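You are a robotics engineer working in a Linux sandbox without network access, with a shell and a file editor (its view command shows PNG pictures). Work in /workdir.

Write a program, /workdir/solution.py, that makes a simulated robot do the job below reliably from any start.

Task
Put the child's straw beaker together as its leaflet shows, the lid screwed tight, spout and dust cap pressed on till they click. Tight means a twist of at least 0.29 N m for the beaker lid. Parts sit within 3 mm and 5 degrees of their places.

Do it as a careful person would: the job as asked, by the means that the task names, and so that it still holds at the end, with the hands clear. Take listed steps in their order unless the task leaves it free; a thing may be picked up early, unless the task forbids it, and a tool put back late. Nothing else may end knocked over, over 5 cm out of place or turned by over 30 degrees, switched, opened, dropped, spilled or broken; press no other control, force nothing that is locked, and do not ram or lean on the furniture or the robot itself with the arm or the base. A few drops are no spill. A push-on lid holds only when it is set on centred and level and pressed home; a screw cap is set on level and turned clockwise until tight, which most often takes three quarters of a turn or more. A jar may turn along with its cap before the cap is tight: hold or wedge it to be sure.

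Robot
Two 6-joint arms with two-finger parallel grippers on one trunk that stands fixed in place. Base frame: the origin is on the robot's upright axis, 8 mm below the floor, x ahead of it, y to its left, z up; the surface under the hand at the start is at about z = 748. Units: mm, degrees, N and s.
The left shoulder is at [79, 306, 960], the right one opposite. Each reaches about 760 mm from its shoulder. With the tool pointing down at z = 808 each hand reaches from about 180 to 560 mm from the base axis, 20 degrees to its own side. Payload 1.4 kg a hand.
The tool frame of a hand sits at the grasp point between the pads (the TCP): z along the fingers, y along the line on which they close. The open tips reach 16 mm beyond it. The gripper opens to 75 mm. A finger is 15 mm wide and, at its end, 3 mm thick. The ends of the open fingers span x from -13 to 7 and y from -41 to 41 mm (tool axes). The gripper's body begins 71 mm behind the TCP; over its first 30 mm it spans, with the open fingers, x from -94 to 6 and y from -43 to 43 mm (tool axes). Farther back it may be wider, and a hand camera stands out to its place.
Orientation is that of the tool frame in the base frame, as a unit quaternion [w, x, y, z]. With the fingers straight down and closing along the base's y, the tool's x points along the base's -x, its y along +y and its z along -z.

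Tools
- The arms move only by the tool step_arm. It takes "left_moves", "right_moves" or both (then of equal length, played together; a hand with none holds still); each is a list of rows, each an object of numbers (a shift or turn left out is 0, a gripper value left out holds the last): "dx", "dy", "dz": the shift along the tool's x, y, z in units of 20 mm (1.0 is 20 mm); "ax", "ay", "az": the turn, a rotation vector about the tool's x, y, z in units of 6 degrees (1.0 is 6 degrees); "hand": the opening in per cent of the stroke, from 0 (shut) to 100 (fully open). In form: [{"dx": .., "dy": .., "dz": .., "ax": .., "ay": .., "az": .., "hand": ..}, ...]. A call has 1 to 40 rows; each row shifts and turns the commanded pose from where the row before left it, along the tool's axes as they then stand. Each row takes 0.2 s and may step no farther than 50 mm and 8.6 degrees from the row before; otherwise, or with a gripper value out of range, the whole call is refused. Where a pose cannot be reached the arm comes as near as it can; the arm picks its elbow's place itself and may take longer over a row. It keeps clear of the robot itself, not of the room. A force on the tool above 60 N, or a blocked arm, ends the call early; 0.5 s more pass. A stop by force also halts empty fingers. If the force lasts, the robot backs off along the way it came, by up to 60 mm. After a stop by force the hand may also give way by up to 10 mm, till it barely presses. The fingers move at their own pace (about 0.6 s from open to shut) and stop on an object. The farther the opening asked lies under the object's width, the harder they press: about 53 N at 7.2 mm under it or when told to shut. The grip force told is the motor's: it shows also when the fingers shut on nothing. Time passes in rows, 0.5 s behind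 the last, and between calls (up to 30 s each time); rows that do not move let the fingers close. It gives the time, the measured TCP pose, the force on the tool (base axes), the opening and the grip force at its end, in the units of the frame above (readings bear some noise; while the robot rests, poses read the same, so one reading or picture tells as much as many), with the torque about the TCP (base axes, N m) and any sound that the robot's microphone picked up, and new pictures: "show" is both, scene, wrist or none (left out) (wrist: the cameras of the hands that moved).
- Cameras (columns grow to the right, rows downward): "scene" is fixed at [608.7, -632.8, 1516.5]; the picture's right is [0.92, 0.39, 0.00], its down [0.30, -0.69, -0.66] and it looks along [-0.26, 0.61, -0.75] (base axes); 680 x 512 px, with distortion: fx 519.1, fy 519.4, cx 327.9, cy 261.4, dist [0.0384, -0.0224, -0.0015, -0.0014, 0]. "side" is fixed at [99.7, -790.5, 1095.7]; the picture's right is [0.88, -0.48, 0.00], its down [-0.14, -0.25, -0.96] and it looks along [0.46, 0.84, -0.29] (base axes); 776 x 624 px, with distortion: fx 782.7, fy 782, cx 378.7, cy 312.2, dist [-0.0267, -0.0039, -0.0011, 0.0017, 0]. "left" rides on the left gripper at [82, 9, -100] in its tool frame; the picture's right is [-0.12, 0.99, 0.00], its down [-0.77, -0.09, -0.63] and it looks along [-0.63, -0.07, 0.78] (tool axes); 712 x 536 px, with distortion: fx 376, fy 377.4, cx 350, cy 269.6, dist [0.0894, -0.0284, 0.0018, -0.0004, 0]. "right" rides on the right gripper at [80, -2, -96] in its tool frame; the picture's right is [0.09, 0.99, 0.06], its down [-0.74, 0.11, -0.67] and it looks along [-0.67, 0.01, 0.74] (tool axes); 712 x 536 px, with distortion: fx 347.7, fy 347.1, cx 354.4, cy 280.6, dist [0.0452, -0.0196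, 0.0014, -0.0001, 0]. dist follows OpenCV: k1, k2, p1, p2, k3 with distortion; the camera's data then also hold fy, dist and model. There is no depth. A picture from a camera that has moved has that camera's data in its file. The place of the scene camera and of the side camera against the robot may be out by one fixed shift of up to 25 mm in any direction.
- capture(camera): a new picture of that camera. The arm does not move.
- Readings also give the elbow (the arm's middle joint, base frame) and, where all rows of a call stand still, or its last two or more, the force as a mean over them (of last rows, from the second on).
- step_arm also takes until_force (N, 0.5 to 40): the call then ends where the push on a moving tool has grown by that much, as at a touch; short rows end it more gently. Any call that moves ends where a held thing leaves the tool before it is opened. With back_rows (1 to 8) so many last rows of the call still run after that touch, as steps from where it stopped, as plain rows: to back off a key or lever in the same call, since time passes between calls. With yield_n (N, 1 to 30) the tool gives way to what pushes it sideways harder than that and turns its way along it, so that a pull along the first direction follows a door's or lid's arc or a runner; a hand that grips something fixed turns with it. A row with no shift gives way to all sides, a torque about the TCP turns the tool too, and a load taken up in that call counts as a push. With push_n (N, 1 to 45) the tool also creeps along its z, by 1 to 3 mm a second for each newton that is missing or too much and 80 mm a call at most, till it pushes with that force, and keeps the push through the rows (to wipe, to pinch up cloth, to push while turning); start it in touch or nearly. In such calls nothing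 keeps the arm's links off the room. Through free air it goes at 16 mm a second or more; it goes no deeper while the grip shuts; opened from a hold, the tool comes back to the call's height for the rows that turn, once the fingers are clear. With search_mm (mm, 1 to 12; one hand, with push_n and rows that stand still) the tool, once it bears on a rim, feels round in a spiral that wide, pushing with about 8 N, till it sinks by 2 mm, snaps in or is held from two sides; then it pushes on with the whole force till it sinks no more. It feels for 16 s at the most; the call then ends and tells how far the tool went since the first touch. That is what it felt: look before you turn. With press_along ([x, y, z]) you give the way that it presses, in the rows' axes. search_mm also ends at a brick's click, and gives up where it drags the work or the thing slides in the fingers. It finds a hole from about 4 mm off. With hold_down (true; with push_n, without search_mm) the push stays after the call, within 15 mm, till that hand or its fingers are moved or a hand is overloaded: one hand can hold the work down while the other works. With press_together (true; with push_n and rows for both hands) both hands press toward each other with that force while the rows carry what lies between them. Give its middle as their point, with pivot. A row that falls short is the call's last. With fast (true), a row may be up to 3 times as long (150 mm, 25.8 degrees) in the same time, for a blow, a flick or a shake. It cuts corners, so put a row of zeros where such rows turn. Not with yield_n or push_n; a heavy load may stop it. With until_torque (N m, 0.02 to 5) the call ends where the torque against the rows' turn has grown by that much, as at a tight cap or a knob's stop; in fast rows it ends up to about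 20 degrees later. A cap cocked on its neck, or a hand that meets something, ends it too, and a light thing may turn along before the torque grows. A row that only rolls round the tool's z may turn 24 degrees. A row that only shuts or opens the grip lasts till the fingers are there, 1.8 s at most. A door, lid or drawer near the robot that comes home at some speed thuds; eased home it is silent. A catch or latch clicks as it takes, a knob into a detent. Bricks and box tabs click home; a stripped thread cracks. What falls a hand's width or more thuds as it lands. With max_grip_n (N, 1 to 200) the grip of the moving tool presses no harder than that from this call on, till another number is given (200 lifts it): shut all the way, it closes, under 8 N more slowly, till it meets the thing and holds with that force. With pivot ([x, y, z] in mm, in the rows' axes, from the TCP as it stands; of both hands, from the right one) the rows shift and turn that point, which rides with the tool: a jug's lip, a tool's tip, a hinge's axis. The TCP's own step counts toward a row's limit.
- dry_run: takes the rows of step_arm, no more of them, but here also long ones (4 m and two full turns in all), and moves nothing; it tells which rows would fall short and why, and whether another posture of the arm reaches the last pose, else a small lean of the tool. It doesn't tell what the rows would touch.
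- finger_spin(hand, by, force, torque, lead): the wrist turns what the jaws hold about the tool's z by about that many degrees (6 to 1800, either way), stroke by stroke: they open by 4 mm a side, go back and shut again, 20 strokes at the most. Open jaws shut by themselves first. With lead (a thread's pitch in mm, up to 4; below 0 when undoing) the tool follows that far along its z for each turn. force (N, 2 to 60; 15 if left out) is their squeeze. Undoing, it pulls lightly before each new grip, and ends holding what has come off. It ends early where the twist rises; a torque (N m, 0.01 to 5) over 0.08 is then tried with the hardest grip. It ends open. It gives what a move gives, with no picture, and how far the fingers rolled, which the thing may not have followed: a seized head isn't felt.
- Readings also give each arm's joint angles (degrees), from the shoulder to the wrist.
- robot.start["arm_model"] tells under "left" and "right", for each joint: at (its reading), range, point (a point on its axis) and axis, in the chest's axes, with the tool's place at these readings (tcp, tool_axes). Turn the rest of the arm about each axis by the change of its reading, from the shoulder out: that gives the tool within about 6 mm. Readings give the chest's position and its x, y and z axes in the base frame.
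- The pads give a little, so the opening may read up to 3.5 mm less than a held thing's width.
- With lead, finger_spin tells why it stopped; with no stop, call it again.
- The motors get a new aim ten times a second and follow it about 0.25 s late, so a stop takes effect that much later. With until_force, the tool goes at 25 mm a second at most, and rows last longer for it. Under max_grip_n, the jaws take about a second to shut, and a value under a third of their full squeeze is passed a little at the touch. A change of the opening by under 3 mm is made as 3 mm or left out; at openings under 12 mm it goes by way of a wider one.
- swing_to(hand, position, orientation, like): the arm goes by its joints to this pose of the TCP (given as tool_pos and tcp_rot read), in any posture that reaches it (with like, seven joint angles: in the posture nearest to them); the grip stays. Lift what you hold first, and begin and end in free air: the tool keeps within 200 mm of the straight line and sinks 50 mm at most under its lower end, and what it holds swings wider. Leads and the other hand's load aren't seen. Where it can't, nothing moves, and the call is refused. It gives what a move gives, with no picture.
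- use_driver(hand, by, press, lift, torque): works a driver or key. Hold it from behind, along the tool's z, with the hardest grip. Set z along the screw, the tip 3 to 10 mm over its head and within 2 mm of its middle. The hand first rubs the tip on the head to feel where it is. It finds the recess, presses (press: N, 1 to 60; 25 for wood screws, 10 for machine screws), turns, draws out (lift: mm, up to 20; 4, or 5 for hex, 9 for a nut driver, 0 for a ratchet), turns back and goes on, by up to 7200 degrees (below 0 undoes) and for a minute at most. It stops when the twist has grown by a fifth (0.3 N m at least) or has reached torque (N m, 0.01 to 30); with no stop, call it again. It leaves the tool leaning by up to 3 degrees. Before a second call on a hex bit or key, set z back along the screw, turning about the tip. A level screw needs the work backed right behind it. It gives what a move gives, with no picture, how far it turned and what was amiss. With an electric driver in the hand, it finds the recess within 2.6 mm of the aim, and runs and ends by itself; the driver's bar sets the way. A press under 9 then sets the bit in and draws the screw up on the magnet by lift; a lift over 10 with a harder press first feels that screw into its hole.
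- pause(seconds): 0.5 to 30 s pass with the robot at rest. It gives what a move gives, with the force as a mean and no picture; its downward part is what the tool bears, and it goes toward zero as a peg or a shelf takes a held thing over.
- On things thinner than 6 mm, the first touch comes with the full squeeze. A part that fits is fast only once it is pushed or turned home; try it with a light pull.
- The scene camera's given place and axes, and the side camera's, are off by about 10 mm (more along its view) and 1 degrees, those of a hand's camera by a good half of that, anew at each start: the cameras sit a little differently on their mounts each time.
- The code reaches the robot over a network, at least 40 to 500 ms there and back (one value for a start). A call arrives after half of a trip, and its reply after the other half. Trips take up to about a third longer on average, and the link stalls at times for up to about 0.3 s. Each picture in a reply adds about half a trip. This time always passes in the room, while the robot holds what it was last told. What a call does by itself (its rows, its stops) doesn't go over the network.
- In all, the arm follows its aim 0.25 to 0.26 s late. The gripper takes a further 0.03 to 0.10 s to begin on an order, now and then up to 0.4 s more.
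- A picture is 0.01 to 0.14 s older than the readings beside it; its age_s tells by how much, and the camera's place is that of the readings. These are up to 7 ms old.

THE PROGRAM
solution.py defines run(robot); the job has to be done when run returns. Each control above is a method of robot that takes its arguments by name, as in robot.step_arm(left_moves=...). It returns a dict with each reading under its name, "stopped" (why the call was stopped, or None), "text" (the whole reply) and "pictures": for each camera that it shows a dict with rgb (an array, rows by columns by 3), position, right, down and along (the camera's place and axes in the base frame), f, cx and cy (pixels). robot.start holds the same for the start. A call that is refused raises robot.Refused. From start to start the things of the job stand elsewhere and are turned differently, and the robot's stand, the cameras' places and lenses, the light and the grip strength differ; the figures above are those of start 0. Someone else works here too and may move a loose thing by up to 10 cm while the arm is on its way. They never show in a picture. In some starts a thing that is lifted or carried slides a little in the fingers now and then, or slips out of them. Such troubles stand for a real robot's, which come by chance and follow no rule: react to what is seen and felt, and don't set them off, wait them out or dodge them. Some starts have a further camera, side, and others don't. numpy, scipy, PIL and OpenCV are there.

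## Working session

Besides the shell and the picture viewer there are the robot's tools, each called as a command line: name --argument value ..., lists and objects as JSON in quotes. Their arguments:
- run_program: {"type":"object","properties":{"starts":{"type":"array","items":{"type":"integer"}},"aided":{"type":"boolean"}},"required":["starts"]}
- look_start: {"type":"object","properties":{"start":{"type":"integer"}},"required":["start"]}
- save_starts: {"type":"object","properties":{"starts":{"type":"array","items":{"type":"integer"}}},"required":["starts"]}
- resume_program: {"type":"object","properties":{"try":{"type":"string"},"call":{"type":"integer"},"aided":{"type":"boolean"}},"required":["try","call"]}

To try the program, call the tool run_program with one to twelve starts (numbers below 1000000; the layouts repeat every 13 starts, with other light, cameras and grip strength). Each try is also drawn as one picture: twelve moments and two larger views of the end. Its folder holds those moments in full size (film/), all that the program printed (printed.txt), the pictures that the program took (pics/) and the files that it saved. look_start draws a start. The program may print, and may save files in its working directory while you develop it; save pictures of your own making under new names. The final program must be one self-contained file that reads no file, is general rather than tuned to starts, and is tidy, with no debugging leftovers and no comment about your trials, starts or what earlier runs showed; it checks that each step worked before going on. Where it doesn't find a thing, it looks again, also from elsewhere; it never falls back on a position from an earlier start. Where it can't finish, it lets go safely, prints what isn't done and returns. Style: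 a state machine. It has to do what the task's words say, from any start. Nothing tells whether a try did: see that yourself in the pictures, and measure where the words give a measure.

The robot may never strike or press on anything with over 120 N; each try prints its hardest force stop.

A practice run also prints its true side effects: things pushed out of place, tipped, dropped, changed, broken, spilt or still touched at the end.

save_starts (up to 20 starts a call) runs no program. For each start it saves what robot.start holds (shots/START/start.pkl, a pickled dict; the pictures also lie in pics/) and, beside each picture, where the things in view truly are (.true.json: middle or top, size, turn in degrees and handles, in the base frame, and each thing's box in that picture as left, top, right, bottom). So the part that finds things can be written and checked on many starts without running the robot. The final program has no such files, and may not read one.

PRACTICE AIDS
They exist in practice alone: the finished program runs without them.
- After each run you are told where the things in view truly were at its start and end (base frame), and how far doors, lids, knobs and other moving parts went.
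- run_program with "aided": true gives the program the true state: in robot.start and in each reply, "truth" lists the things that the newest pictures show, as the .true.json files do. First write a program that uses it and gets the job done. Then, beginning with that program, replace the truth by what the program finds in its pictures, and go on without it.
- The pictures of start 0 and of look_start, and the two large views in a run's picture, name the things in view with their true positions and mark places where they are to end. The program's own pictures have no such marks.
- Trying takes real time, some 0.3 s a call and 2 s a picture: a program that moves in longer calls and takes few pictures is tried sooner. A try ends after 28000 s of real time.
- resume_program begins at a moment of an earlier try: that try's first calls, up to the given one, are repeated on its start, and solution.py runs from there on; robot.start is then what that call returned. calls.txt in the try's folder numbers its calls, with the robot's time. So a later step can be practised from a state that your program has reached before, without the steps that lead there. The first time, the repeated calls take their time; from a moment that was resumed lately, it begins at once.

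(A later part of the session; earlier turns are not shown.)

```bash
cd /workdir && ls src dev && wc -l src/*.py && cat src/a_geometry.py
```

```text
dev:
003_start0.pk
003_start0.poses
004_start3.pk
004_start3.poses
004_start7.pk
004_start7.poses
004_start9.pk
004_start9.poses
a1.py
a2.py
a3.py
a4.py
a5.py
a6.py
a7.py
a8.py
a9.py
ba.py
build.py
col.py
conv.py
crops.py
e1.py
e2.py
e3.py
e4.py
eng.py
f1.py
f2.py
kin.pk
kin.py
lst.py
mont.py
mounts.pk
old.py
plot.py
shape.pk
sol.py
sv.py
t.py
w0.pk
w11.pk
w12.pk
w14.pk
w2.pk
w4.pk
w6.pk
w7.pk
w8.pk
w9.pk
x.py

src:
a_geometry.py
b_shapes.py
c_vision.py
d_arm.py
e_world.py
  305 src/a_geometry.py
  341 src/b_shapes.py
  278 src/c_vision.py
   63 src/d_arm.py
  212 src/e_world.py
 1199 total
"""Puts a child's straw beaker together with two soft arms.

The hand cameras measure everything by fitting models of the parts to the edges in their
pictures. A state machine (Job, at the end) takes the parts in the leaflet's order: it finds
one, picks it up, turns it over if need be, sets it on, makes it fast and checks the result.

Lengths are in mm and angles in radians. A pose is a 4 x 4 matrix.
"""
import enum
import itertools
from dataclasses import dataclass
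from functools import cache, cached_property

import cv2
import numpy as np
from scipy import ndimage
from scipy.spatial import ConvexHull, cKDTree
from scipy.spatial.transform import Rotation

# ------------------------------------------------------------------------------------------------
# Geometry
# ------------------------------------------------------------------------------------------------

DEG = np.pi / 180
X, Y, Z = np.eye(3)
DOWN = np.diag([-1.0, 1.0, -1.0, 1.0])
norm = np.linalg.norm
inv = np.linalg.inv


def unit(v):
    return v / (norm(v, axis=-1, keepdims=True) + 1e-12)


def dot(a, b):
    return (a * b).sum(-1)


def shift(v):
    """The pose, or the poses, that only shift by v."""
    v = np.asarray(v, float)
    pose = np.tile(np.eye(4), v.shape[:-1] + (1, 1))
    pose[..., :3, 3] = v
    return pose


def turn(axis, angle=1.0):
    """The pose, or the poses, that turn by the rotation vector axis * angle."""
    vector = np.asarray(angle, float)[..., None] * axis
    pose = shift(np.zeros_like(vector))
    matrices = Rotation.from_rotvec(vector.reshape(-1, 3)).as_matrix()
    pose[..., :3, :3] = matrices.reshape(vector.shape + (3,))
    return pose


def about(point, rotation):
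    """The same rotation, with its axis through the point."""
    return shift(point) @ rotation @ shift(-np.asarray(point))


def place(pose, points):
    """Points given in a pose's frame, in the outer frame."""
    return points @ np.swapaxes(pose[..., :3, :3], -1, -2) + pose[..., None, :3, 3]


def nudged(pose, step):
    """The pose shifted by step[:3] and turned about its origin by step[3:], in outer axes."""
    return shift(step[:3]) @ about(pose[:3, 3], turn(step[3:])) @ pose


def offset(pose, origin):
    """The step that nudges origin onto pose."""
    rotation = Rotation.from_matrix(pose[:3, :3] @ origin[:3, :3].T)
    return np.r_[pose[:3, 3] - origin[:3, 3], rotation.as_rotvec()]


def tilt(pose):
    """How far a pose's z axis leans from straight up."""
    return np.arccos(np.clip(pose[..., 2, 2], -1, 1))


def swing(source, target):
    """The least rotation that takes one direction onto another."""
    axis = np.cross(source, target)
    angle = np.arctan2(norm(axis), source @ target)
    return turn(unit(axis if norm(axis) > 1e-9 else np.cross(source, X + Y)), angle)


def straight(start, end, step=10.0, angle=5 * DEG):
    """Evenly spaced poses on the straight way from start to end, without the start."""
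    change = offset(end, start)
    count = int(max(norm(change[:3]) / step, norm(change[3:]) / angle)) + 1
    return np.array([nudged(start, change * (i + 1) / count) for i in range(count)])


def beads(line, spacing):
    """Evenly spread points on a polyline, and the number of the segment that each lies on."""
    line = np.asarray(line, float)
    steps = np.diff(line, axis=0)
    counts = (norm(steps, axis=1) / spacing).astype(int) + 1
    segment = np.repeat(np.arange(len(steps)), counts)
    share = np.concatenate([(np.arange(n) + 0.5) / n for n in counts])
    return line[segment] + steps[segment] * share[:, None], segment


def camera_pose(picture):
    """A camera's pose as read: x to the picture's right, y down it and z along the sight."""
    axes = Rotation.from_matrix(np.c_[picture["right"], picture["down"], picture["along"]])
    return shift(picture["position"]) @ turn(axes.as_rotvec())


def leeway(distance, degrees):
    """The six standard deviations of a pose; each argument is one number or three."""
    return np.r_[np.ones(3) * distance, np.ones(3) * degrees * DEG]


def circle(count):
    """Evenly spread level unit vectors."""
    angles = np.arange(count) * 2 * np.pi / count
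    return np.c_[np.cos(angles), np.sin(angles), np.zeros(count)]


def span(reach, step):
    return np.arange(-reach, reach + step / 2, step)


def grid(*axes):
    """All combinations of the axes' values, one a row."""
    return np.stack(np.meshgrid(*axes, indexing="ij"), -1).reshape(-1, len(axes)).astype(float)


class Problem:
    """A linear least-squares problem over some unknowns, each of which has several values."""

    def __init__(self, unknowns):
        self.unknowns = unknowns
        self.columns = {}
        self.terms = []
        self.size = 0
        self.inverse = None

    def add(self, error, slopes, spread):
        """Asks that the sum of slopes[unknown] @ step[unknown] be error.

        spread is the rows' covariance matrix, or their standard deviations.
        """
        slopes = {key: slope for key, slope in slopes.items() if key in self.unknowns}
        if not slopes:
            return
        for key, slope in slopes.items():
            if key not in self.columns:
                self.columns[key] = self.size + np.arange(slope.shape[1])
                self.size += slope.shape[1]
        rows = np.hstack(list(slopes.values()))
        weighted = rows.T @ inv(spread) if np.ndim(spread) == 2 else rows.T / np.square(spread)
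        columns = np.concatenate([self.columns[key] for key in slopes])
        self.terms.append((columns, weighted @ rows, weighted @ error))

    def solve(self):
        matrix, vector = 1e-6 * np.eye(self.size), np.zeros(self.size)
        for columns, block, part in self.terms:
            matrix[np.ix_(columns, columns)] += block
            vector[columns] += part
        self.inverse = inv(matrix)
        step = self.inverse @ vector
        return {key: step[columns] for key, columns in self.columns.items()}

    def covariance(self, key):
        block = self.inverse[np.ix_(self.columns[key], self.columns[key])]
        return (block + block.T) / 2


# ------------------------------------------------------------------------------------------------
# Kinematics
# ------------------------------------------------------------------------------------------------

SIDES = {"left": 1, "right": -1}
SHOULDER_OFFSET, UPPER_ARM, FOREARM, WRIST = 20.0, 264.0, (245.0, 60.0), 74.0
TCP = np.array([44.0, 0.0, 166.3])
JOINT_AXES = (Z, Y, Y, Y, X, -Z)
JOINT_STEPS = ((0, 0, 0), (SHOULDER_OFFSET, 0, 0), (0, 0, UPPER_ARM), (FOREARM[0], 0, FOREARM[1]),
               (0, 0, -WRIST), (0, 0, 0))
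JOINT_ZERO = DEG * np.array([0, 0, 90, 90, 0, 0])
JOINT_LOW = DEG * np.array([-110, -25, 19, -83, -82, -113])
JOINT_HIGH = DEG * np.array([110, 112, 165, 84.5, 82, 113])


def chain(joints):
    """The frames of the six joints and of the tool, from the arm's base."""
    joints = np.asarray(joints)
    frame, frames = np.eye(4), []
    for i, (step, axis) in enumerate(zip(JOINT_STEPS, JOINT_AXES)):
        frame = frame @ shift(step) @ turn(axis, joints[..., i] - JOINT_ZERO[i])
        frames.append(frame)
    return np.stack(frames + [frame @ DOWN @ shift(TCP)], -3)


def solve_joints(tool):
    """The joint angles, elbow up, for tool poses given from the arm's base.

    A pose too far away gives a stretched elbow, which lies outside the joints' range.
    """
    rotation = tool[..., :3, :3]
    wrist = tool[..., :3, 3] - rotation @ TCP
    yaw = np.arctan2(wrist[..., 1], wrist[..., 0])
    local = turn(Z, -yaw)[..., :3, :3] @ rotation
    sway = np.arcsin(np.clip(local[..., 1, 2], -1, 1))
    pitch = np.arctan2(-local[..., 0, 2], -local[..., 2, 2])
    roll = np.arctan2(local[..., 1, 0], local[..., 1, 1])
    out = np.hypot(wrist[..., 0], wrist[..., 1]) - SHOULDER_OFFSET + WRIST * np.sin(pitch)
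    up = wrist[..., 2] + WRIST * np.cos(pitch)
    fore = np.hypot(*FOREARM)
    cosine = (out ** 2 + up ** 2 - UPPER_ARM ** 2 - fore ** 2) / (2 * UPPER_ARM * fore)
    bend = np.arccos(np.clip(cosine, -1, 1))
    lift = np.arctan2(out, up) - np.arctan2(fore * np.sin(bend), UPPER_ARM + fore * np.cos(bend))
    elbow = bend + np.arctan2(FOREARM[1], FOREARM[0])
    return np.stack([yaw, lift, elbow, pitch + np.pi - lift - elbow, sway, roll], -1)


def hinge_slopes(axes, pivots, point):
    """How a frame at the point shifts and turns for a turn about each axis: 6 rows."""
    return np.vstack([np.cross(axes, point - pivots).T, np.transpose(axes)])


def joint_slopes(frames, point):
    axes = np.einsum("ijk,ik->ij", frames[:6, :3, :3], JOINT_AXES)
    return hinge_slopes(axes, frames[:6, :3, 3], point)


class Calibration:
    """How one arm and its camera differ from their readings, as learnt from pictures.

    The values are, in turn: the shift and turn of the arm's base (6) and of the camera on its
    bracket (6), and for each joint its zero error, sag, play and two terms of gear ripple.
    """

    MEAN = np.r_[np.zeros(18), DEG * np.array([0, .05, .03, .4, .4, 0, -.14, 0, 0, 0, -.04, -.03]),
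                 np.zeros(12)]
    SPREAD = np.r_[9, 4, 4, DEG * np.array([.3, 1, .1]), leeway(0.5, 0.3),
                   DEG * np.array([.6, .6, .6, 3, 3, 3.5, 1e-3, .03, .03, .25, .3, 1e-3]),
                   np.full(6, .03 * DEG), np.full(12, .12 * DEG)]
    SCATTER = DEG * np.array([.08, .05, .05, .1, .08, .05])
    LINK_WEIGHTS = np.array([0, 0, 12, 5, 7, 3, 3.5])

    def __init__(self, side, bracket):
        self.root = shift([60.0, 300.0 * side, 960.0])
        self.bracket = bracket
        self.values = self.expected = self.MEAN
        self.spread = self.SPREAD

    def expect(self, problem):
        problem.add(self.expected - self.values, {self: np.eye(len(self.values))}, self.spread)

    def nudge(self, step):
        self.values = self.values + step

    @property
    def base(self):
        return nudged(self.root, self.values[:6])

    @property
    def mount(self):
        """The camera's pose in the tool's frame."""
        return nudged(np.eye(4), self.values[6:12]) @ self.bracket

    def causes(self, joints, sense):
        """What each kind of joint error is proportional to; sense is the way each last moved."""
        frames = chain(joints)
        places = frames[..., :3, 3]
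        loads = []
        for i, axis in enumerate(JOINT_AXES):
            lever = self.LINK_WEIGHTS[i:] @ (places[..., i:, :] - places[..., i:i + 1, :]) / 1000
            loads.append(dot(np.cross(lever, -Z), frames[..., i, :3, :3] @ axis))
        ones = np.ones_like(joints)
        return np.stack([ones, np.stack(loads, -1), sense * ones, np.sin(2 * joints),
                         np.cos(2 * joints)], -2)

    def error(self, joints, sense=0.0):
        return (self.causes(joints, sense) * self.values[12:].reshape(5, 6)).sum(-2)

    def frames(self, joints, sense=0.0):
        """Where the joints and the tool truly are at these readings."""
        return self.base @ chain(joints + self.error(joints, sense))

    def tool(self, joints, sense=0.0):
        return self.frames(joints, sense)[..., 6, :, :]

    def joints(self, tool, sense=0.0):
        """The readings at which the tool truly has these poses."""
        true = solve_joints(inv(self.base) @ tool)
        return true - self.error(true - self.values[12:18], sense)

    def camera(self, joints, sense):
        """The camera's expected pose, its slopes by the values, and its scatter."""
        frames = self.frames(joints, sense)
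        pose = frames[6] @ self.mount
        eye, axes = pose[:3, 3], frames[6, :3, :3]
        by_joint = joint_slopes(frames, eye)
        slopes = [np.eye(6, 3), hinge_slopes(np.eye(3), frames[0, :3, 3], eye),
                  np.eye(6, 3) @ axes, hinge_slopes(axes.T, frames[6, :3, 3], eye)]
        slopes += [by_joint * cause for cause in self.causes(joints, sense)]
        floor = np.diag(leeway(0.2, 0.06) ** 2)
        return pose, np.hstack(slopes), (by_joint * self.SCATTER ** 2) @ by_joint.T + floor
```

```bash
cd /workdir && cat src/b_shapes.py
```

```text
# ------------------------------------------------------------------------------------------------
# Shapes. edges(eye) gives points on a shape's edges, the edges' directions and the way out of the
# material; meets(points, rays) tells which lines of sight meet it before and behind the points.
# ------------------------------------------------------------------------------------------------


class Lathe:
    """A solid of revolution. Its profile of (radius, height) runs with the material on its left."""

    def __init__(self, profile, creases=(), at=(0, 0), clear=False):
        self.profile = np.array(profile, float)
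        self.at = np.r_[at, 0.0]
        self.clear = clear
        self.steps = np.diff(self.profile, axis=0)
        self.normals = unit(self.steps[:, ::-1] * [1, -1])
        counts = (12 + 1.6 * self.profile[1:-1, 0]).astype(int)
        self.corner = np.repeat(np.arange(1, len(self.steps)), counts)
        self.spokes = np.vstack([circle(n) for n in counts])
        self.convex = (dot(self.normals[:-1], self.steps[1:]) < 0)[self.corner - 1]
        self.crease = np.isin(self.corner, creases)
        walls, segment = beads(self.profile, 3.0)
        outward = self.steps[segment, 1] > 2.5
        self.walls, self.wall = np.tile(walls[outward], (2, 1)), np.tile(segment[outward], 2)

    @staticmethod
    def spun(spokes, section):
        return spokes * section[..., :1] + Z * section[..., 1:]

    def edges(self, eye):
        eye = eye - self.at
        rims = self.spun(self.spokes, self.profile[self.corner])
        before = self.spun(self.spokes, self.normals[self.corner - 1])
        after = self.spun(self.spokes, self.normals[self.corner])
        facing = (dot(eye - rims, before) > 0).astype(int) + (dot(eye - rims, after) > 0)
        shown = (self.convex & (facing == 1)) | (self.crease & ((facing == 2) | self.clear))
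        normal = self.normals[self.wall]
        cosine = dot(normal, self.walls - [0, eye[2]]) / (normal[:, 0] * norm(eye[:2]) + 1e-9)
        side = np.repeat([1, -1], len(cosine) // 2)
        angle = np.arctan2(eye[1], eye[0]) + side * np.arccos(np.clip(cosine, -1, 1))
        spokes = np.c_[np.cos(angle), np.sin(angle), 0 * angle]
        keep = np.r_[shown, np.abs(cosine) < 0.98]
        points = np.r_[rims, self.spun(spokes, self.walls)] + self.at
        along = np.r_[np.cross(Z, self.spokes), self.spun(spokes, self.steps[self.wall])]
        out = np.r_[unit(before + after), self.spun(spokes, normal)]
        return points[keep], along[keep], out[keep]

    def meets(self, points, rays):
        points = points - self.at
        radius, height = self.profile[:-1].T
        rise = np.where(self.steps[:, 1] == 0, 1e-2, self.steps[:, 1])
        slope = self.steps[:, 0] / rise
        start, growth = radius + slope * (points[:, 2:] - height), slope * rays[:, 2:]
        a = dot(rays[:, :2], rays[:, :2])[:, None] - growth ** 2
        b = dot(points[:, :2], rays[:, :2])[:, None] - start * growth
        c = dot(points[:, :2], points[:, :2])[:, None] - start ** 2
        root = np.sqrt(np.maximum(b * b - a * c, 0))
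        way = np.stack([root - b, -root - b]) / (a + 1e-12)
        share = (points[:, 2:] + way * rays[:, 2:] - height) / rise
        hit = (root > 0) & (share >= 0) & (share <= 1)
        return (hit & (way > 0)).any((0, 2)) & (not self.clear), (hit & (way < 0)).any((0, 2))

    def surface(self):
        section = np.r_[self.profile[1:-1], beads(self.profile, 4.0)[0]]
        return np.vstack([self.spun(circle(int(4 + 1.8 * s[0])), s) for s in section]) + self.at


class Tube:
    """A round bar bent along a polyline."""

    def __init__(self, line, radius):
        self.centres, segment = beads(line, 3.0)
        self.along = unit(np.diff(line, axis=0))[segment]
        self.radius = radius

    def edges(self, eye):
        across = np.cross(self.along, unit(eye - self.centres))
        keep = np.tile(norm(across, axis=1) > 0.4, 2)
        out = unit(np.r_[across, -across])
        points = np.tile(self.centres, (2, 1)) + self.radius * out
        return points[keep], np.tile(self.along, (2, 1))[keep], out[keep]

    def meets(self, points, rays):
        to_centre = self.centres - points[:, None]
        way = dot(to_centre, rays[:, None])
        hit = dot(to_centre, to_centre) - way ** 2 < self.radius ** 2
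        return (hit & (way > 0)).any(1), (hit & (way < 0)).any(1)

    def surface(self):
        sideways = np.cross(self.along, Y)
        return np.vstack([self.centres + self.radius * (c * sideways + s * Y)
                          for c, s, _ in circle(6)])


class Sheet:
    """A flat rectangle, given by its middle and its two half sides."""

    def __init__(self, middle, first, second):
        self.middle, self.halves = np.array(middle, float), np.array([first, second], float)
        corners = np.array([(1, 1), (-1, 1), (-1, -1), (1, -1), (1, 1)]) @ self.halves + middle
        self.points, segment = beads(corners, 6.0)
        self.along = np.diff(corners, axis=0)[segment]
        self.normal = unit(np.cross(first, second))

    def edges(self, eye):
        return self.points, self.along, unit(np.cross(self.along, self.normal))

    def meets(self, points, rays):
        way = (self.middle - points) @ self.normal / (rays @ self.normal + 1e-12)
        spot = (points + way[:, None] * rays - self.middle) @ np.linalg.pinv(self.halves)
        return (np.abs(spot) < 1).all(1) & (way > 4), np.zeros(len(points), bool)

    def surface(self):
        ticks = [np.linspace(-1, 1, int(length / 4)) for length in norm(self.halves, axis=1)]
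        return grid(*ticks) @ self.halves + self.middle


class Block:
    """A convex solid, given by its corners."""

    def __init__(self, corners, clear=False):
        self.corners, self.clear = np.array(corners, float), clear
        self.faces = np.unique(ConvexHull(self.corners).equations.round(4), axis=0).T

    def gap(self, points):
        """How far points lie outside it, at least."""
        return (points @ self.faces[:3] + self.faces[3]).max(-1)

    @staticmethod
    def edges(eye):
        return np.zeros((3, 0, 3))

    def meets(self, points, rays):
        rate = rays @ self.faces[:3]
        way = (1.5 - points @ self.faces[:3] - self.faces[3]) / (rate + 1e-12)
        hit = np.where(rate < 0, way, 0).max(1) < np.where(rate > 0, way, np.inf).min(1)
        return hit & (not self.clear), np.zeros(len(points), bool)

    def surface(self):
        chords = itertools.combinations(self.corners, 2)
        return np.vstack([self.corners] + [beads(chord, 20.0)[0] for chord in chords])


class FingerOutline:
    """The outline that the fingers show to the hand's own camera, in the tool's frame."""

    LINE = np.array([(-55, 3.5, -34), (-25, 0.5, -7), (-3.2, -0.2, 15.9), (5.8, 0.5, 15.9),
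                     (5.9, 2.8, 15.9), (5.9, 7.6, -11.2), (6, 19.4, -40)])

    def __init__(self, opening):
        points, segment = beads(self.LINE, 1.5)
        along = np.diff(self.LINE, axis=0)[segment]
        out = np.array([-Y, -Y, -Y, Z, Y, Y])[segment]
        self.outline = [np.r_[v, v * [1, -1, 1]] for v in (points + Y * opening / 2, along, out)]

    def edges(self, eye):
        return self.outline

    @staticmethod
    def meets(points, rays):
        return np.zeros((2, len(points)), bool)

    def surface(self):
        return self.outline[0]


@dataclass(eq=False)
class Model:
    """A kind of thing at its nominal size, with its foot at the origin and its axis along z."""

    name: str
    colour: str
    shapes: list
    seat: float = 0.0   # height of its foot over the beaker's, once it is fitted
    entry: float = 0.0  # the same where it first meets the parts below it
    grips: tuple = ()   # (height, diameter) where fingers can close on it
    rests: tuple = ()   # degrees of tilt at which it can lie

    @cached_property
    def cloud(self):
        """Points all over its surface."""
        return np.vstack([shape.surface() for shape in self.shapes])

    @cached_property
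    def ball(self):
        """The middle and the radius of a ball that holds it."""
        middle = (self.cloud.min(0) + self.cloud.max(0)) / 2
        return middle, norm(self.cloud - middle, axis=1).max()


HANDLE = np.array([(31, 0, 54.1), (47.5, 0, 52.6), (54.7, 0, 42), (54.7, 0, 16.2), (47, 0, 2.5)])

BODY = Model("beaker body", "yellow", [
    Lathe([(0, 0), (25.8, 0), (29, 2.7), (29, 74.5), (28.5, 75.3), (24.6, 75.3), (24.6, 97.7),
           (23.9, 98.4), (21.3, 98.4), (21.3, 3), (0, 3)], creases=[8])],
    grips=((88, 49), (62, 58)), rests=(0, 90))
RING = Model("handle ring", "green", [
    Lathe([(28, 50.4), (30.8, 50.4), (30.8, 57.7), (25.4, 57.7), (25.4, 50.4), (28, 50.4)]),
    Tube(HANDLE, 4.3), Tube(HANDLE * [-1, 1, 1], 4.3)],
    seat=24.9, entry=48.0, grips=((54, 61.6),), rests=(0, 60, 180))
STRAINER = Model("fruit strainer", "white", [
    Lathe([(12, 0), (17.6, 0), (20.4, 3.9), (20.4, 49.8), (24.1, 49.8), (24.1, 51.5), (17.6, 51.5),
           (17.6, 3), (7, 3), (7, 0), (12, 0)], creases=[6])],
    seat=48.8, entry=98.4, grips=((50.5, 48.2),), rests=(0, 86, 180))
SEAL = Model("sealing ring", "blue", [
    Lathe([(14, 0), (15.5, 0), (17, 2), (17, 6.3), (24.2, 6.3), (24.2, 9.3), (23.4, 9.9),
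           (13.3, 9.9), (13.3, 0), (14, 0)], creases=[7])],
    seat=94.0, entry=100.3, grips=((8, 48.4),), rests=(0, 180))
LID = Model("lid", "green", [
    Lathe([(15, 21), (25.3, 21), (25.3, 0), (29.2, 0), (29.8, 22.7), (29, 23.8), (18.2, 23.8),
           (18.2, 29.8), (14.7, 29.8), (14.7, 23.8), (8.1, 23.8), (8.1, 31.1), (4.4, 31.1),
           (4.4, 21), (15, 21)], creases=[8, 12])],
    seat=83.0, entry=103.9, grips=((13, 59.6),), rests=(0, 90, 180))
STRAW = Model("straw", "white", [
    Lathe([(0, 0), (2.2, 0), (4, 3.6), (4, 104.3), (7.5, 104.3), (7.5, 113.4), (5.9, 115.4),
           (2.7, 115.4), (2.7, 110), (0, 110)], creases=[7])],
    seat=9.8, entry=114.1, grips=((110, 15),), rests=(0, 88))
SPOUT = Model("spout", "red", [
    Lathe([(0, 19), (8.4, 19), (8.4, 0), (11.9, 0), (11.9, 19.5), (5.2, 26.6), (5.2, 38.8),
           (3.4, 41.7), (0, 41.7)], creases=[2])],
    seat=106.8, entry=125.2, grips=((13, 23.8),), rests=(0, 90, 109))
CAP = Model("dust cap", "pale blue", [
    Lathe([(21, 0), (22, 0), (22, 4.3), (19.5, 4.3), (19.5, 0), (21, 0)]),
    Lathe([(22, 4.3), (22, 45), (18.6, 49.2), (0, 49.2)], creases=[1], clear=True)],
    seat=106.8, entry=148.5, grips=((33, 44),), rests=(0, 90, 180))
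LEAFLET_ORDER = (BODY, RING, STRAINER, SEAL, LID, STRAW, SPOUT, CAP)

BOARD_HALF, BOARD_TOP = 129.9, 8.0
BOARD_FACE = Sheet(Z * BOARD_TOP, X * BOARD_HALF, Y * BOARD_HALF)
PLAIN_BOARD = Model("board", "light", [BOARD_FACE])
STRAW_BOARD = Model("straw board", "any", [
    BOARD_FACE,
    Lathe([(0, 8), (7.3, 8), (7.3, 14.9), (6, 16.4), (0, 16.4)], at=(-60, -60)),
    Lathe([(0, 8), (10.8, 8), (10.8, 48.3), (4.4, 48.3), (4.4, 10), (0, 10)], [3], (60, 60))])
DRYING_BOARD = Model("drying board", "any", [
    BOARD_FACE,
    Lathe([(0, 8), (28.4, 8), (28.4, 15), (14, 15), (14, 58.9), (28.4, 58.9), (28.4, 61.8),
           (23.4, 61.8), (23.4, 66.6), (22.2, 68.5), (0, 68.5)], at=(0, 60)),
    Lathe([(23, 8), (25.6, 8), (25.6, 18.3), (21.4, 18.3), (21.4, 8), (23, 8)], [3], (-60, -60)),
    Lathe([(19, 8), (21.4, 8), (21.4, 22), (18, 22), (18, 8), (19, 8)], [3], (60, -60))])
LEAFLET = Model("leaflet", "light", [Sheet((0, -29, 133), (210, 0, 0), (0, 67, 132))])


@cache
def hand_model(opening):
    """The fingers at an opening, the gripper's body, the wrist and the camera."""
    tip = [(x, y, 16) for x in (-3, 6) for y in (0, 3)]
    waist = [(-30, 1, -11), (-30, 6, -11), (6, 1, -11), (6, 8.5, -11)]
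    heel = [(x, y, -57) for x in (-85, 6) for y in (3, 26)]
    fingers = [Block((np.array(corners) + Y * opening / 2) * [1, side, 1])
               for corners in (tip + waist, waist + heel) for side in (1, -1)]
    half = max(46, opening / 2 + 26)
    return Model("hand", "any", fingers + [
        Block(grid((-94, 8), (-half, half), (-101, -56))),
        Block(grid((-100, 12), (-56, 56), (-270, -125)), clear=True),
        Block(grid((0, 102), (-27, 27), (-122, -80)), clear=True)])


class Table:
    """What all things share: the height of the table top and the scale of their sizes."""

    def __init__(self, height):
        self.height, self.scale = self.expected = np.array([height, 1.0])

    def expect(self, problem):
        problem.add(self.expected - [self.height, self.scale], {self: np.eye(2)}, [12, 0.05])

    def nudge(self, step):
        self.height, self.scale = step + [self.height, self.scale]


class Thing:
    """A model at a pose, which is None while it isn't known.

    A fit holds it to the pose expected, within spread. What it carries (load) moves with it.
    """

    def __init__(self, model, table=None, pose=None):
        self.model, self.table = model, table
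        self.pose = self.expected = pose
        self.spread = leeway(10, 10)
        self.carrier, self.load = None, []

    @property
    def scale(self):
        return self.table.scale if self.table else 1.0

    @property
    def cloud(self):
        """Points all over its surface, in its own frame."""
        return self.model.cloud * self.scale

    @property
    def radius(self):
        return self.model.ball[1] * self.scale

    @property
    def middle(self):
        return self.pose[:3, 3] + self.pose[:3, :3] @ self.model.ball[0] * self.scale

    def move(self, pose):
        for thing in self.load:
            thing.pose = pose @ inv(self.pose) @ thing.pose
        self.pose = pose

    def assume(self, pose, spread):
        self.move(pose)
        self.expected, self.spread = pose, spread

    def expect(self, problem):
        problem.add(offset(self.expected, self.pose), {self: np.eye(6)}, self.spread)
        if self.table and not self.model.rests:
            above = self.pose[2:3, 3] - self.table.height
            problem.add(-above, {self: np.eye(1, 6, 2), self.table: -np.eye(1, 2)}, 0.1)

    def nudge(self, step):
        self.move(nudged(self.pose, step))

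    def local(self, points):
        return (points - self.pose[:3, 3]) @ self.pose[:3, :3] / self.scale

    def hides(self, eye, points):
        rays, to_middle = unit(points - eye), self.middle - eye
        way = rays @ to_middle
        near = (way > 0) & (to_middle @ to_middle - way ** 2 < self.radius ** 2)
        if near.any():
            points, rays = self.local(points[near]), -rays[near] @ self.pose[:3, :3]
            near[near] = np.any([shape.meets(points, rays)[0] for shape in self.model.shapes], 0)
        return near

    def edges(self, eye):
        """Its visible edge points, their normals across the sight, and which are its outline."""
        eye = self.local(eye)
        points, along, out = map(np.vstack, zip(*[s.edges(eye) for s in self.model.shapes]))
        rays = unit(eye - points)
        hidden, backed = np.any([s.meets(points + 0.3 * out, rays) for s in self.model.shapes], 0)
        normals = unit(np.cross(along, rays))
        normals *= np.where(dot(normals, out) < 0, -1, 1)[:, None]
        return (place(self.pose, points[~hidden] * self.scale),
                normals[~hidden] @ self.pose[:3, :3].T, ~backed[~hidden])
```

```bash
cd /workdir && cat src/c_vision.py
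```

```text
# ------------------------------------------------------------------------------------------------
# Vision
# ------------------------------------------------------------------------------------------------

OPPONENT = np.array([[.33, .34, .33], [.8, -.8, 0], [-.4, -.4, .8]], np.float32).T
# Hue and its tolerance in degrees, then least and most chroma, in the plane of log R/G, log B/G.
HUES = {"yellow": (279, 22, .45, 9), "green": (218, 30, .3, 9), "blue": (142, 35, .32, 9),
        "pale blue": (136, 50, .07, .42), "red": (353, 32, .45, 9)}


def ramp(values, middle, width):
    return np.clip((values - middle) / width + 0.5, 0, 1)


def sample(image, pixels, cell=1):
    """An image's values at rows of pixels; the image is cell times coarser than they are."""
    spots = ((pixels + 0.5) / cell - 0.5).clip(-9, 9999).astype(np.float32)
    return cv2.remap(image, spots, None, cv2.INTER_LINEAR)


class View:
    """A picture, freed of lens distortion, and the pose of its camera.

    white is the colour that the camera gives to white things. A hand's camera comes with the
    arm's calibration and posture; hands are the hands as they stood.
    """

    def __init__(self, picture, white, hands=(), calibration=None, posture=None):
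        self.focal = np.array([picture["f"], picture.get("fy", picture["f"])])
        self.centre = np.array([picture["cx"], picture["cy"]])
        self.size = np.array(picture["rgb"].shape[1::-1])
        lens = np.r_[np.c_[np.diag(self.focal), self.centre], [Z]]
        source, _ = cv2.initUndistortRectifyMap(lens, np.array(picture.get("dist", [0.0] * 5)),
                                                None, lens, self.size, cv2.CV_32FC2)
        self.rgb = cv2.remap(picture["rgb"], source, None, cv2.INTER_CUBIC,
                             borderMode=cv2.BORDER_REPLICATE)
        self.valid = ((source > 3) & (source < self.size - 4)).all(2).astype(np.uint8)
        self.white, self.hands = white, list(hands)
        self.calibration, self.posture = calibration, posture
        self.pose = self.told = camera_pose(picture)
        self.maps = {}
        self.reset()

    @property
    def eye(self):
        return self.pose[:3, 3]

    def reset(self):
        self.pose = self.calibration.camera(*self.posture)[0] if self.calibration else self.told

    def expect(self, problem):
        if self.calibration:
            pose, slopes, scatter = self.calibration.camera(*self.posture)
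            problem.add(offset(pose, self.pose), {self: np.eye(6), self.calibration: -slopes},
                        scatter)
        else:
            problem.add(offset(self.told, self.pose), {self: np.eye(6)}, leeway(16, 0.9))

    def nudge(self, step):
        self.pose = nudged(self.pose, step)

    @property
    def tool(self):
        """The pose of the tool that carries the camera."""
        return self.pose @ inv(self.calibration.mount)

    def project(self, points):
        local = (points - self.eye) @ self.pose[:3, :3]
        return local[..., :2] / np.maximum(local[..., 2:], 1e-3) * self.focal + self.centre

    def across(self, normals):
        """The directions that the normals of edges have in the picture."""
        return unit(normals @ self.pose[:3, :2])

    def shows(self, points, others=()):
        """Which points lie in the picture, with neither a hand nor one of the others in front."""
        pixels = self.project(points)
        shown = ((pixels > 3) & (pixels < self.size - 4)).all(1)
        shown[shown] = self.valid[tuple(pixels[shown, ::-1].astype(int).T)]
        if self.calibration and self.hands:
            self.hands[0].pose = self.tool
        for thing in self.hands + list(others):
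            shown[shown] = ~thing.hides(self.eye, points[shown])
        return shown

    def edges(self, thing, others):
        points, normals, outline = thing.edges(self.eye)
        shown = self.shows(points, [other for other in others if other is not thing])
        return points[shown], normals[shown], outline[shown]

    def coarse(self, cell):
        small = cv2.resize(self.rgb, None, fx=1 / cell, fy=1 / cell, interpolation=cv2.INTER_AREA)
        return cv2.GaussianBlur(small.astype(np.float32), (0, 0), 0.7)

    def tint(self, colour):
        """How well each cell of two pixels has this colour."""
        if colour not in self.maps:
            rgb = self.coarse(2) / self.white
            rgb = rgb / np.percentile(rgb, 92) + 0.04
            hue = np.log(rgb[..., 0] / rgb[..., 1]) + 1j * np.log(rgb[..., 2] / rgb[..., 1])
            if colour in HUES:
                angle, tolerance, least, most = HUES[colour]
                away = np.abs(np.angle(hue * np.exp(-1j * angle * DEG))) / DEG
                tint = (ramp(away, tolerance, -12) * ramp(np.abs(hue), least, least / 2)
                        * ramp(np.abs(hue), most, -0.2) * ramp(rgb.max(2), 0.22, 0.1))
            elif colour == "white":
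                tint = ramp(np.abs(hue), 0.1, -0.08) * ramp(rgb.mean(2), 0.5, 0.2)
            elif colour == "dark":
                tint = ramp(rgb.mean(2), 0.4, -0.3)
            else:
                tint = ramp(rgb[..., 0], 0.75, 0.7)
            self.maps[colour] = tint.astype(np.float32)
        return self.maps[colour]

    def grain(self, cell):
        """The direction of the edge in each cell, as harmonics of its angle."""
        if cell not in self.maps:
            image = self.coarse(cell) @ OPPONENT
            slope = (cv2.Sobel(image, -1, 1, 0) + 1j * cv2.Sobel(image, -1, 0, 1)) / 8
            power = (np.abs(slope) ** 2).sum(2)
            double = (slope ** 2).sum(2) / (power + 1e-6)
            around = cv2.dilate(power, np.ones((5, 5)))
            strength = power / (0.7 * power + 0.3 * around + (0.015 * (image[..., 0] + 30)) ** 2)
            grain = (harmonics(double) * strength[..., None]).astype(np.float32)
            self.maps[cell] = 1.3 * cv2.GaussianBlur(grain, (0, 0), 0.9)
        return self.maps[cell]

    def match(self, thing, shifts, step, others):
        """The summed evidence for the thing at each shift, and the number of points asked."""
        points, normals, outline = self.edges(thing, others)
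        count = len(points)
        if count < 12:
            return np.zeros(len(shifts)), 0
        few = np.linspace(0, count - 1, min(count, 70)).astype(int)
        pixels = self.project(points[few] + shifts[:, None])
        across, outline = self.across(normals[few]), outline[few]
        blur = step * self.focal[0] / norm(thing.middle - self.eye)
        cell = 2 ** int(np.clip(np.round(np.log2(blur / 2)), 1, 3))
        wanted = harmonics((across @ [1, 1j]) ** 2) / 2
        score = dot(sample(self.grain(cell), pixels, cell), wanted).mean(1)
        if thing.model.colour != "any" and outline.any():
            inside, outside = (sample(self.tint(thing.model.colour),
                                      pixels[:, outline] + way * cell * across[outline], 2).mean(1)
                               for way in (-1.2, 1.5))
            score += 0.5 * inside - 0.3 * outside - 0.3
        return score * count, count

    def contrast(self, pixels, across, ticks):
        """How fast the colour changes at each tick of a line across each pixel."""
        lines = pixels[:, None] + ticks[:, None] * across[:, None]
        along = across[:, None, ::-1] * [1.2, -1.2]
        strips = np.mean([sample(self.rgb, (lines + k * along).clip(0, self.size - 1))
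                          for k in (-1, 0, 1)], 0, np.float32)
        strips = cv2.GaussianBlur(strips, (7, 1), 1.2) @ OPPONENT
        return norm(np.gradient(strips, 0.5, axis=1), axis=2) / (strips[..., 0] + 30)

    @cached_property
    def noise(self):
        pixels = grid(span(0.4, 0.05), span(0.4, 0.05)) * self.size + self.centre
        return 2.5 * np.median(self.contrast(pixels, circle(len(pixels))[:, :2], span(5, 0.5)))

    def probe(self, pixels, across, reach, colour, outline):
        """How far across each pixel the likeliest edge lies, and how clear it is.

        On a thing's outline, an edge is the likelier the more surely its colour ends there.
        """
        ticks = span(np.ceil(2.5 * reach) + 2, 0.5)
        contrast = self.contrast(pixels, across, ticks)
        before, here, after, ticks = (contrast[:, 1:-3], contrast[:, 2:-2], contrast[:, 3:-1],
                                      ticks[2:-2])
        peaks = np.maximum(here - self.noise, 0) * ((here >= before) & (here > after))
        merit = peaks / (peaks + 0.05) * np.exp(-0.3 * (ticks / reach) ** 2)
        if colour != "any":
            inside, outside = (sample(self.tint(colour), pixels[:, None] + (ticks[:, None] + way)
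                                      * across[:, None], 2) for way in (-2.5, 2.5))
            merit[outline] *= ((0.15 + inside) * (1 - 0.7 * outside))[outline]
        best = np.arange(len(pixels)), merit.argmax(1)
        refined = ticks + 0.25 * ((before - after) / (before - 2 * here + after - 1e-9)).clip(-1, 1)
        return refined[best], peaks[best] / (peaks[best] + 0.012)


def harmonics(double):
    return np.stack([double.real, double.imag, (double ** 2).real, (double ** 2).imag], -1)


class Sighting:
    """The edges that a view shows within reach (pixels) of where those of a thing should be."""

    def __init__(self, view, thing, others, reach):
        self.view, self.thing = view, thing
        points, normals, outline = view.edges(thing, others)
        self.points, self.count = thing.local(points), len(points)
        self.planes, self.clarity, self.coloured = normals, np.zeros(0), 1.0
        if self.count == 0:
            return
        pixels, across = view.project(points), view.across(normals)
        found, self.clarity = view.probe(pixels, across, reach)
        depth = (points - view.eye) @ view.pose[:3, 2:3]
        self.planes = np.c_[across * view.focal, dot(across, view.centre - pixels) - found] / depth
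        if thing.model.rests and outline.any():
            inside = (pixels - 3 * across)[None, outline]
            self.coloured = sample(view.tint(thing.model.colour), inside, 2).mean()

    def misses(self):
        """The edge points, by how many pixels each misses its edge, and the slopes of that."""
        points = place(self.thing.pose, self.points * self.thing.scale)
        slopes = self.planes @ self.view.pose[:3, :3].T
        return points, dot(slopes, self.view.eye - points), slopes

    @property
    def hits(self):
        near = np.exp(-0.5 * (self.misses()[1] / 0.9) ** 2)
        return self.clarity @ near * min(1.0, 0.4 + self.coloured)

    def add_to(self, problem, reach):
        points, miss, slopes = self.misses()

        def moving(pose):
            return np.c_[slopes, np.cross(points - pose[:3, 3], slopes)]

        thing = self.thing
        blocks = {self.view: -moving(self.view.pose), thing: moving(thing.pose),
                  thing.table: np.c_[0 * miss, dot(slopes, points - thing.pose[:3, 3])]}
        if thing.carrier:
            blocks[thing.carrier] = moving(thing.carrier.pose)
        doubt = (1 + (miss / (0.6 * reach)) ** 2) / np.sqrt(self.clarity + 1e-9)
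        problem.add(miss, blocks, max(1.0, 0.5 * reach) * doubt)


def quality(sightings):
    """The share of the edges that were found in their places."""
    return sum(s.hits for s in sightings) / (sum(s.count for s in sightings) + 10)


def adjust(sightings, unknowns, reach):
    """Moves the unknowns by one step toward agreement with the sightings."""
    problem = Problem(unknowns)
    for unknown in unknowns:
        unknown.expect(problem)
    for sighting in sightings:
        sighting.add_to(problem, reach)
    for unknown, step in problem.solve().items():
        unknown.nudge(step)
    return problem


def fit(views, things, unknowns, others, reaches=(4, 3, 2, 1.5, 1, 1)):
    """Fits the unknowns to the edges of the things, taking ever nearer ones."""
    for reach in reaches:
        sightings = [Sighting(view, thing, others, reach) for view in views for thing in things]
        adjust(sightings, unknowns, 2 * reach)
        adjust(sightings, unknowns, reach)
    return sightings


def scan(views, thing, poses, shifts, step, others):
    """Tries a thing at each pose with each shift; gives (score, pose) for each, best first."""
    results = []
    for pose in poses:
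        thing.move(pose)
        sums, counts = zip(*[view.match(thing, shifts, step, others) for view in views])
        scores = sum(sums) / (sum(counts) + 20)
        results.append((scores.max(), shift(shifts[scores.argmax()]) @ pose))
    return sorted(results, key=lambda result: -result[0])


def best_fit(views, thing, poses, spread, others):
    """Fits a thing from each pose, leaves it where it fits best and gives the quality."""
    results = []
    for pose in poses:
        thing.assume(pose, spread)
        sightings = fit(views, [thing] + thing.load, [thing], others)
        results.append((quality(sightings), thing.pose))
    merit, pose = max(results, key=lambda result: result[0])
    thing.assume(pose, spread)
    return merit
```

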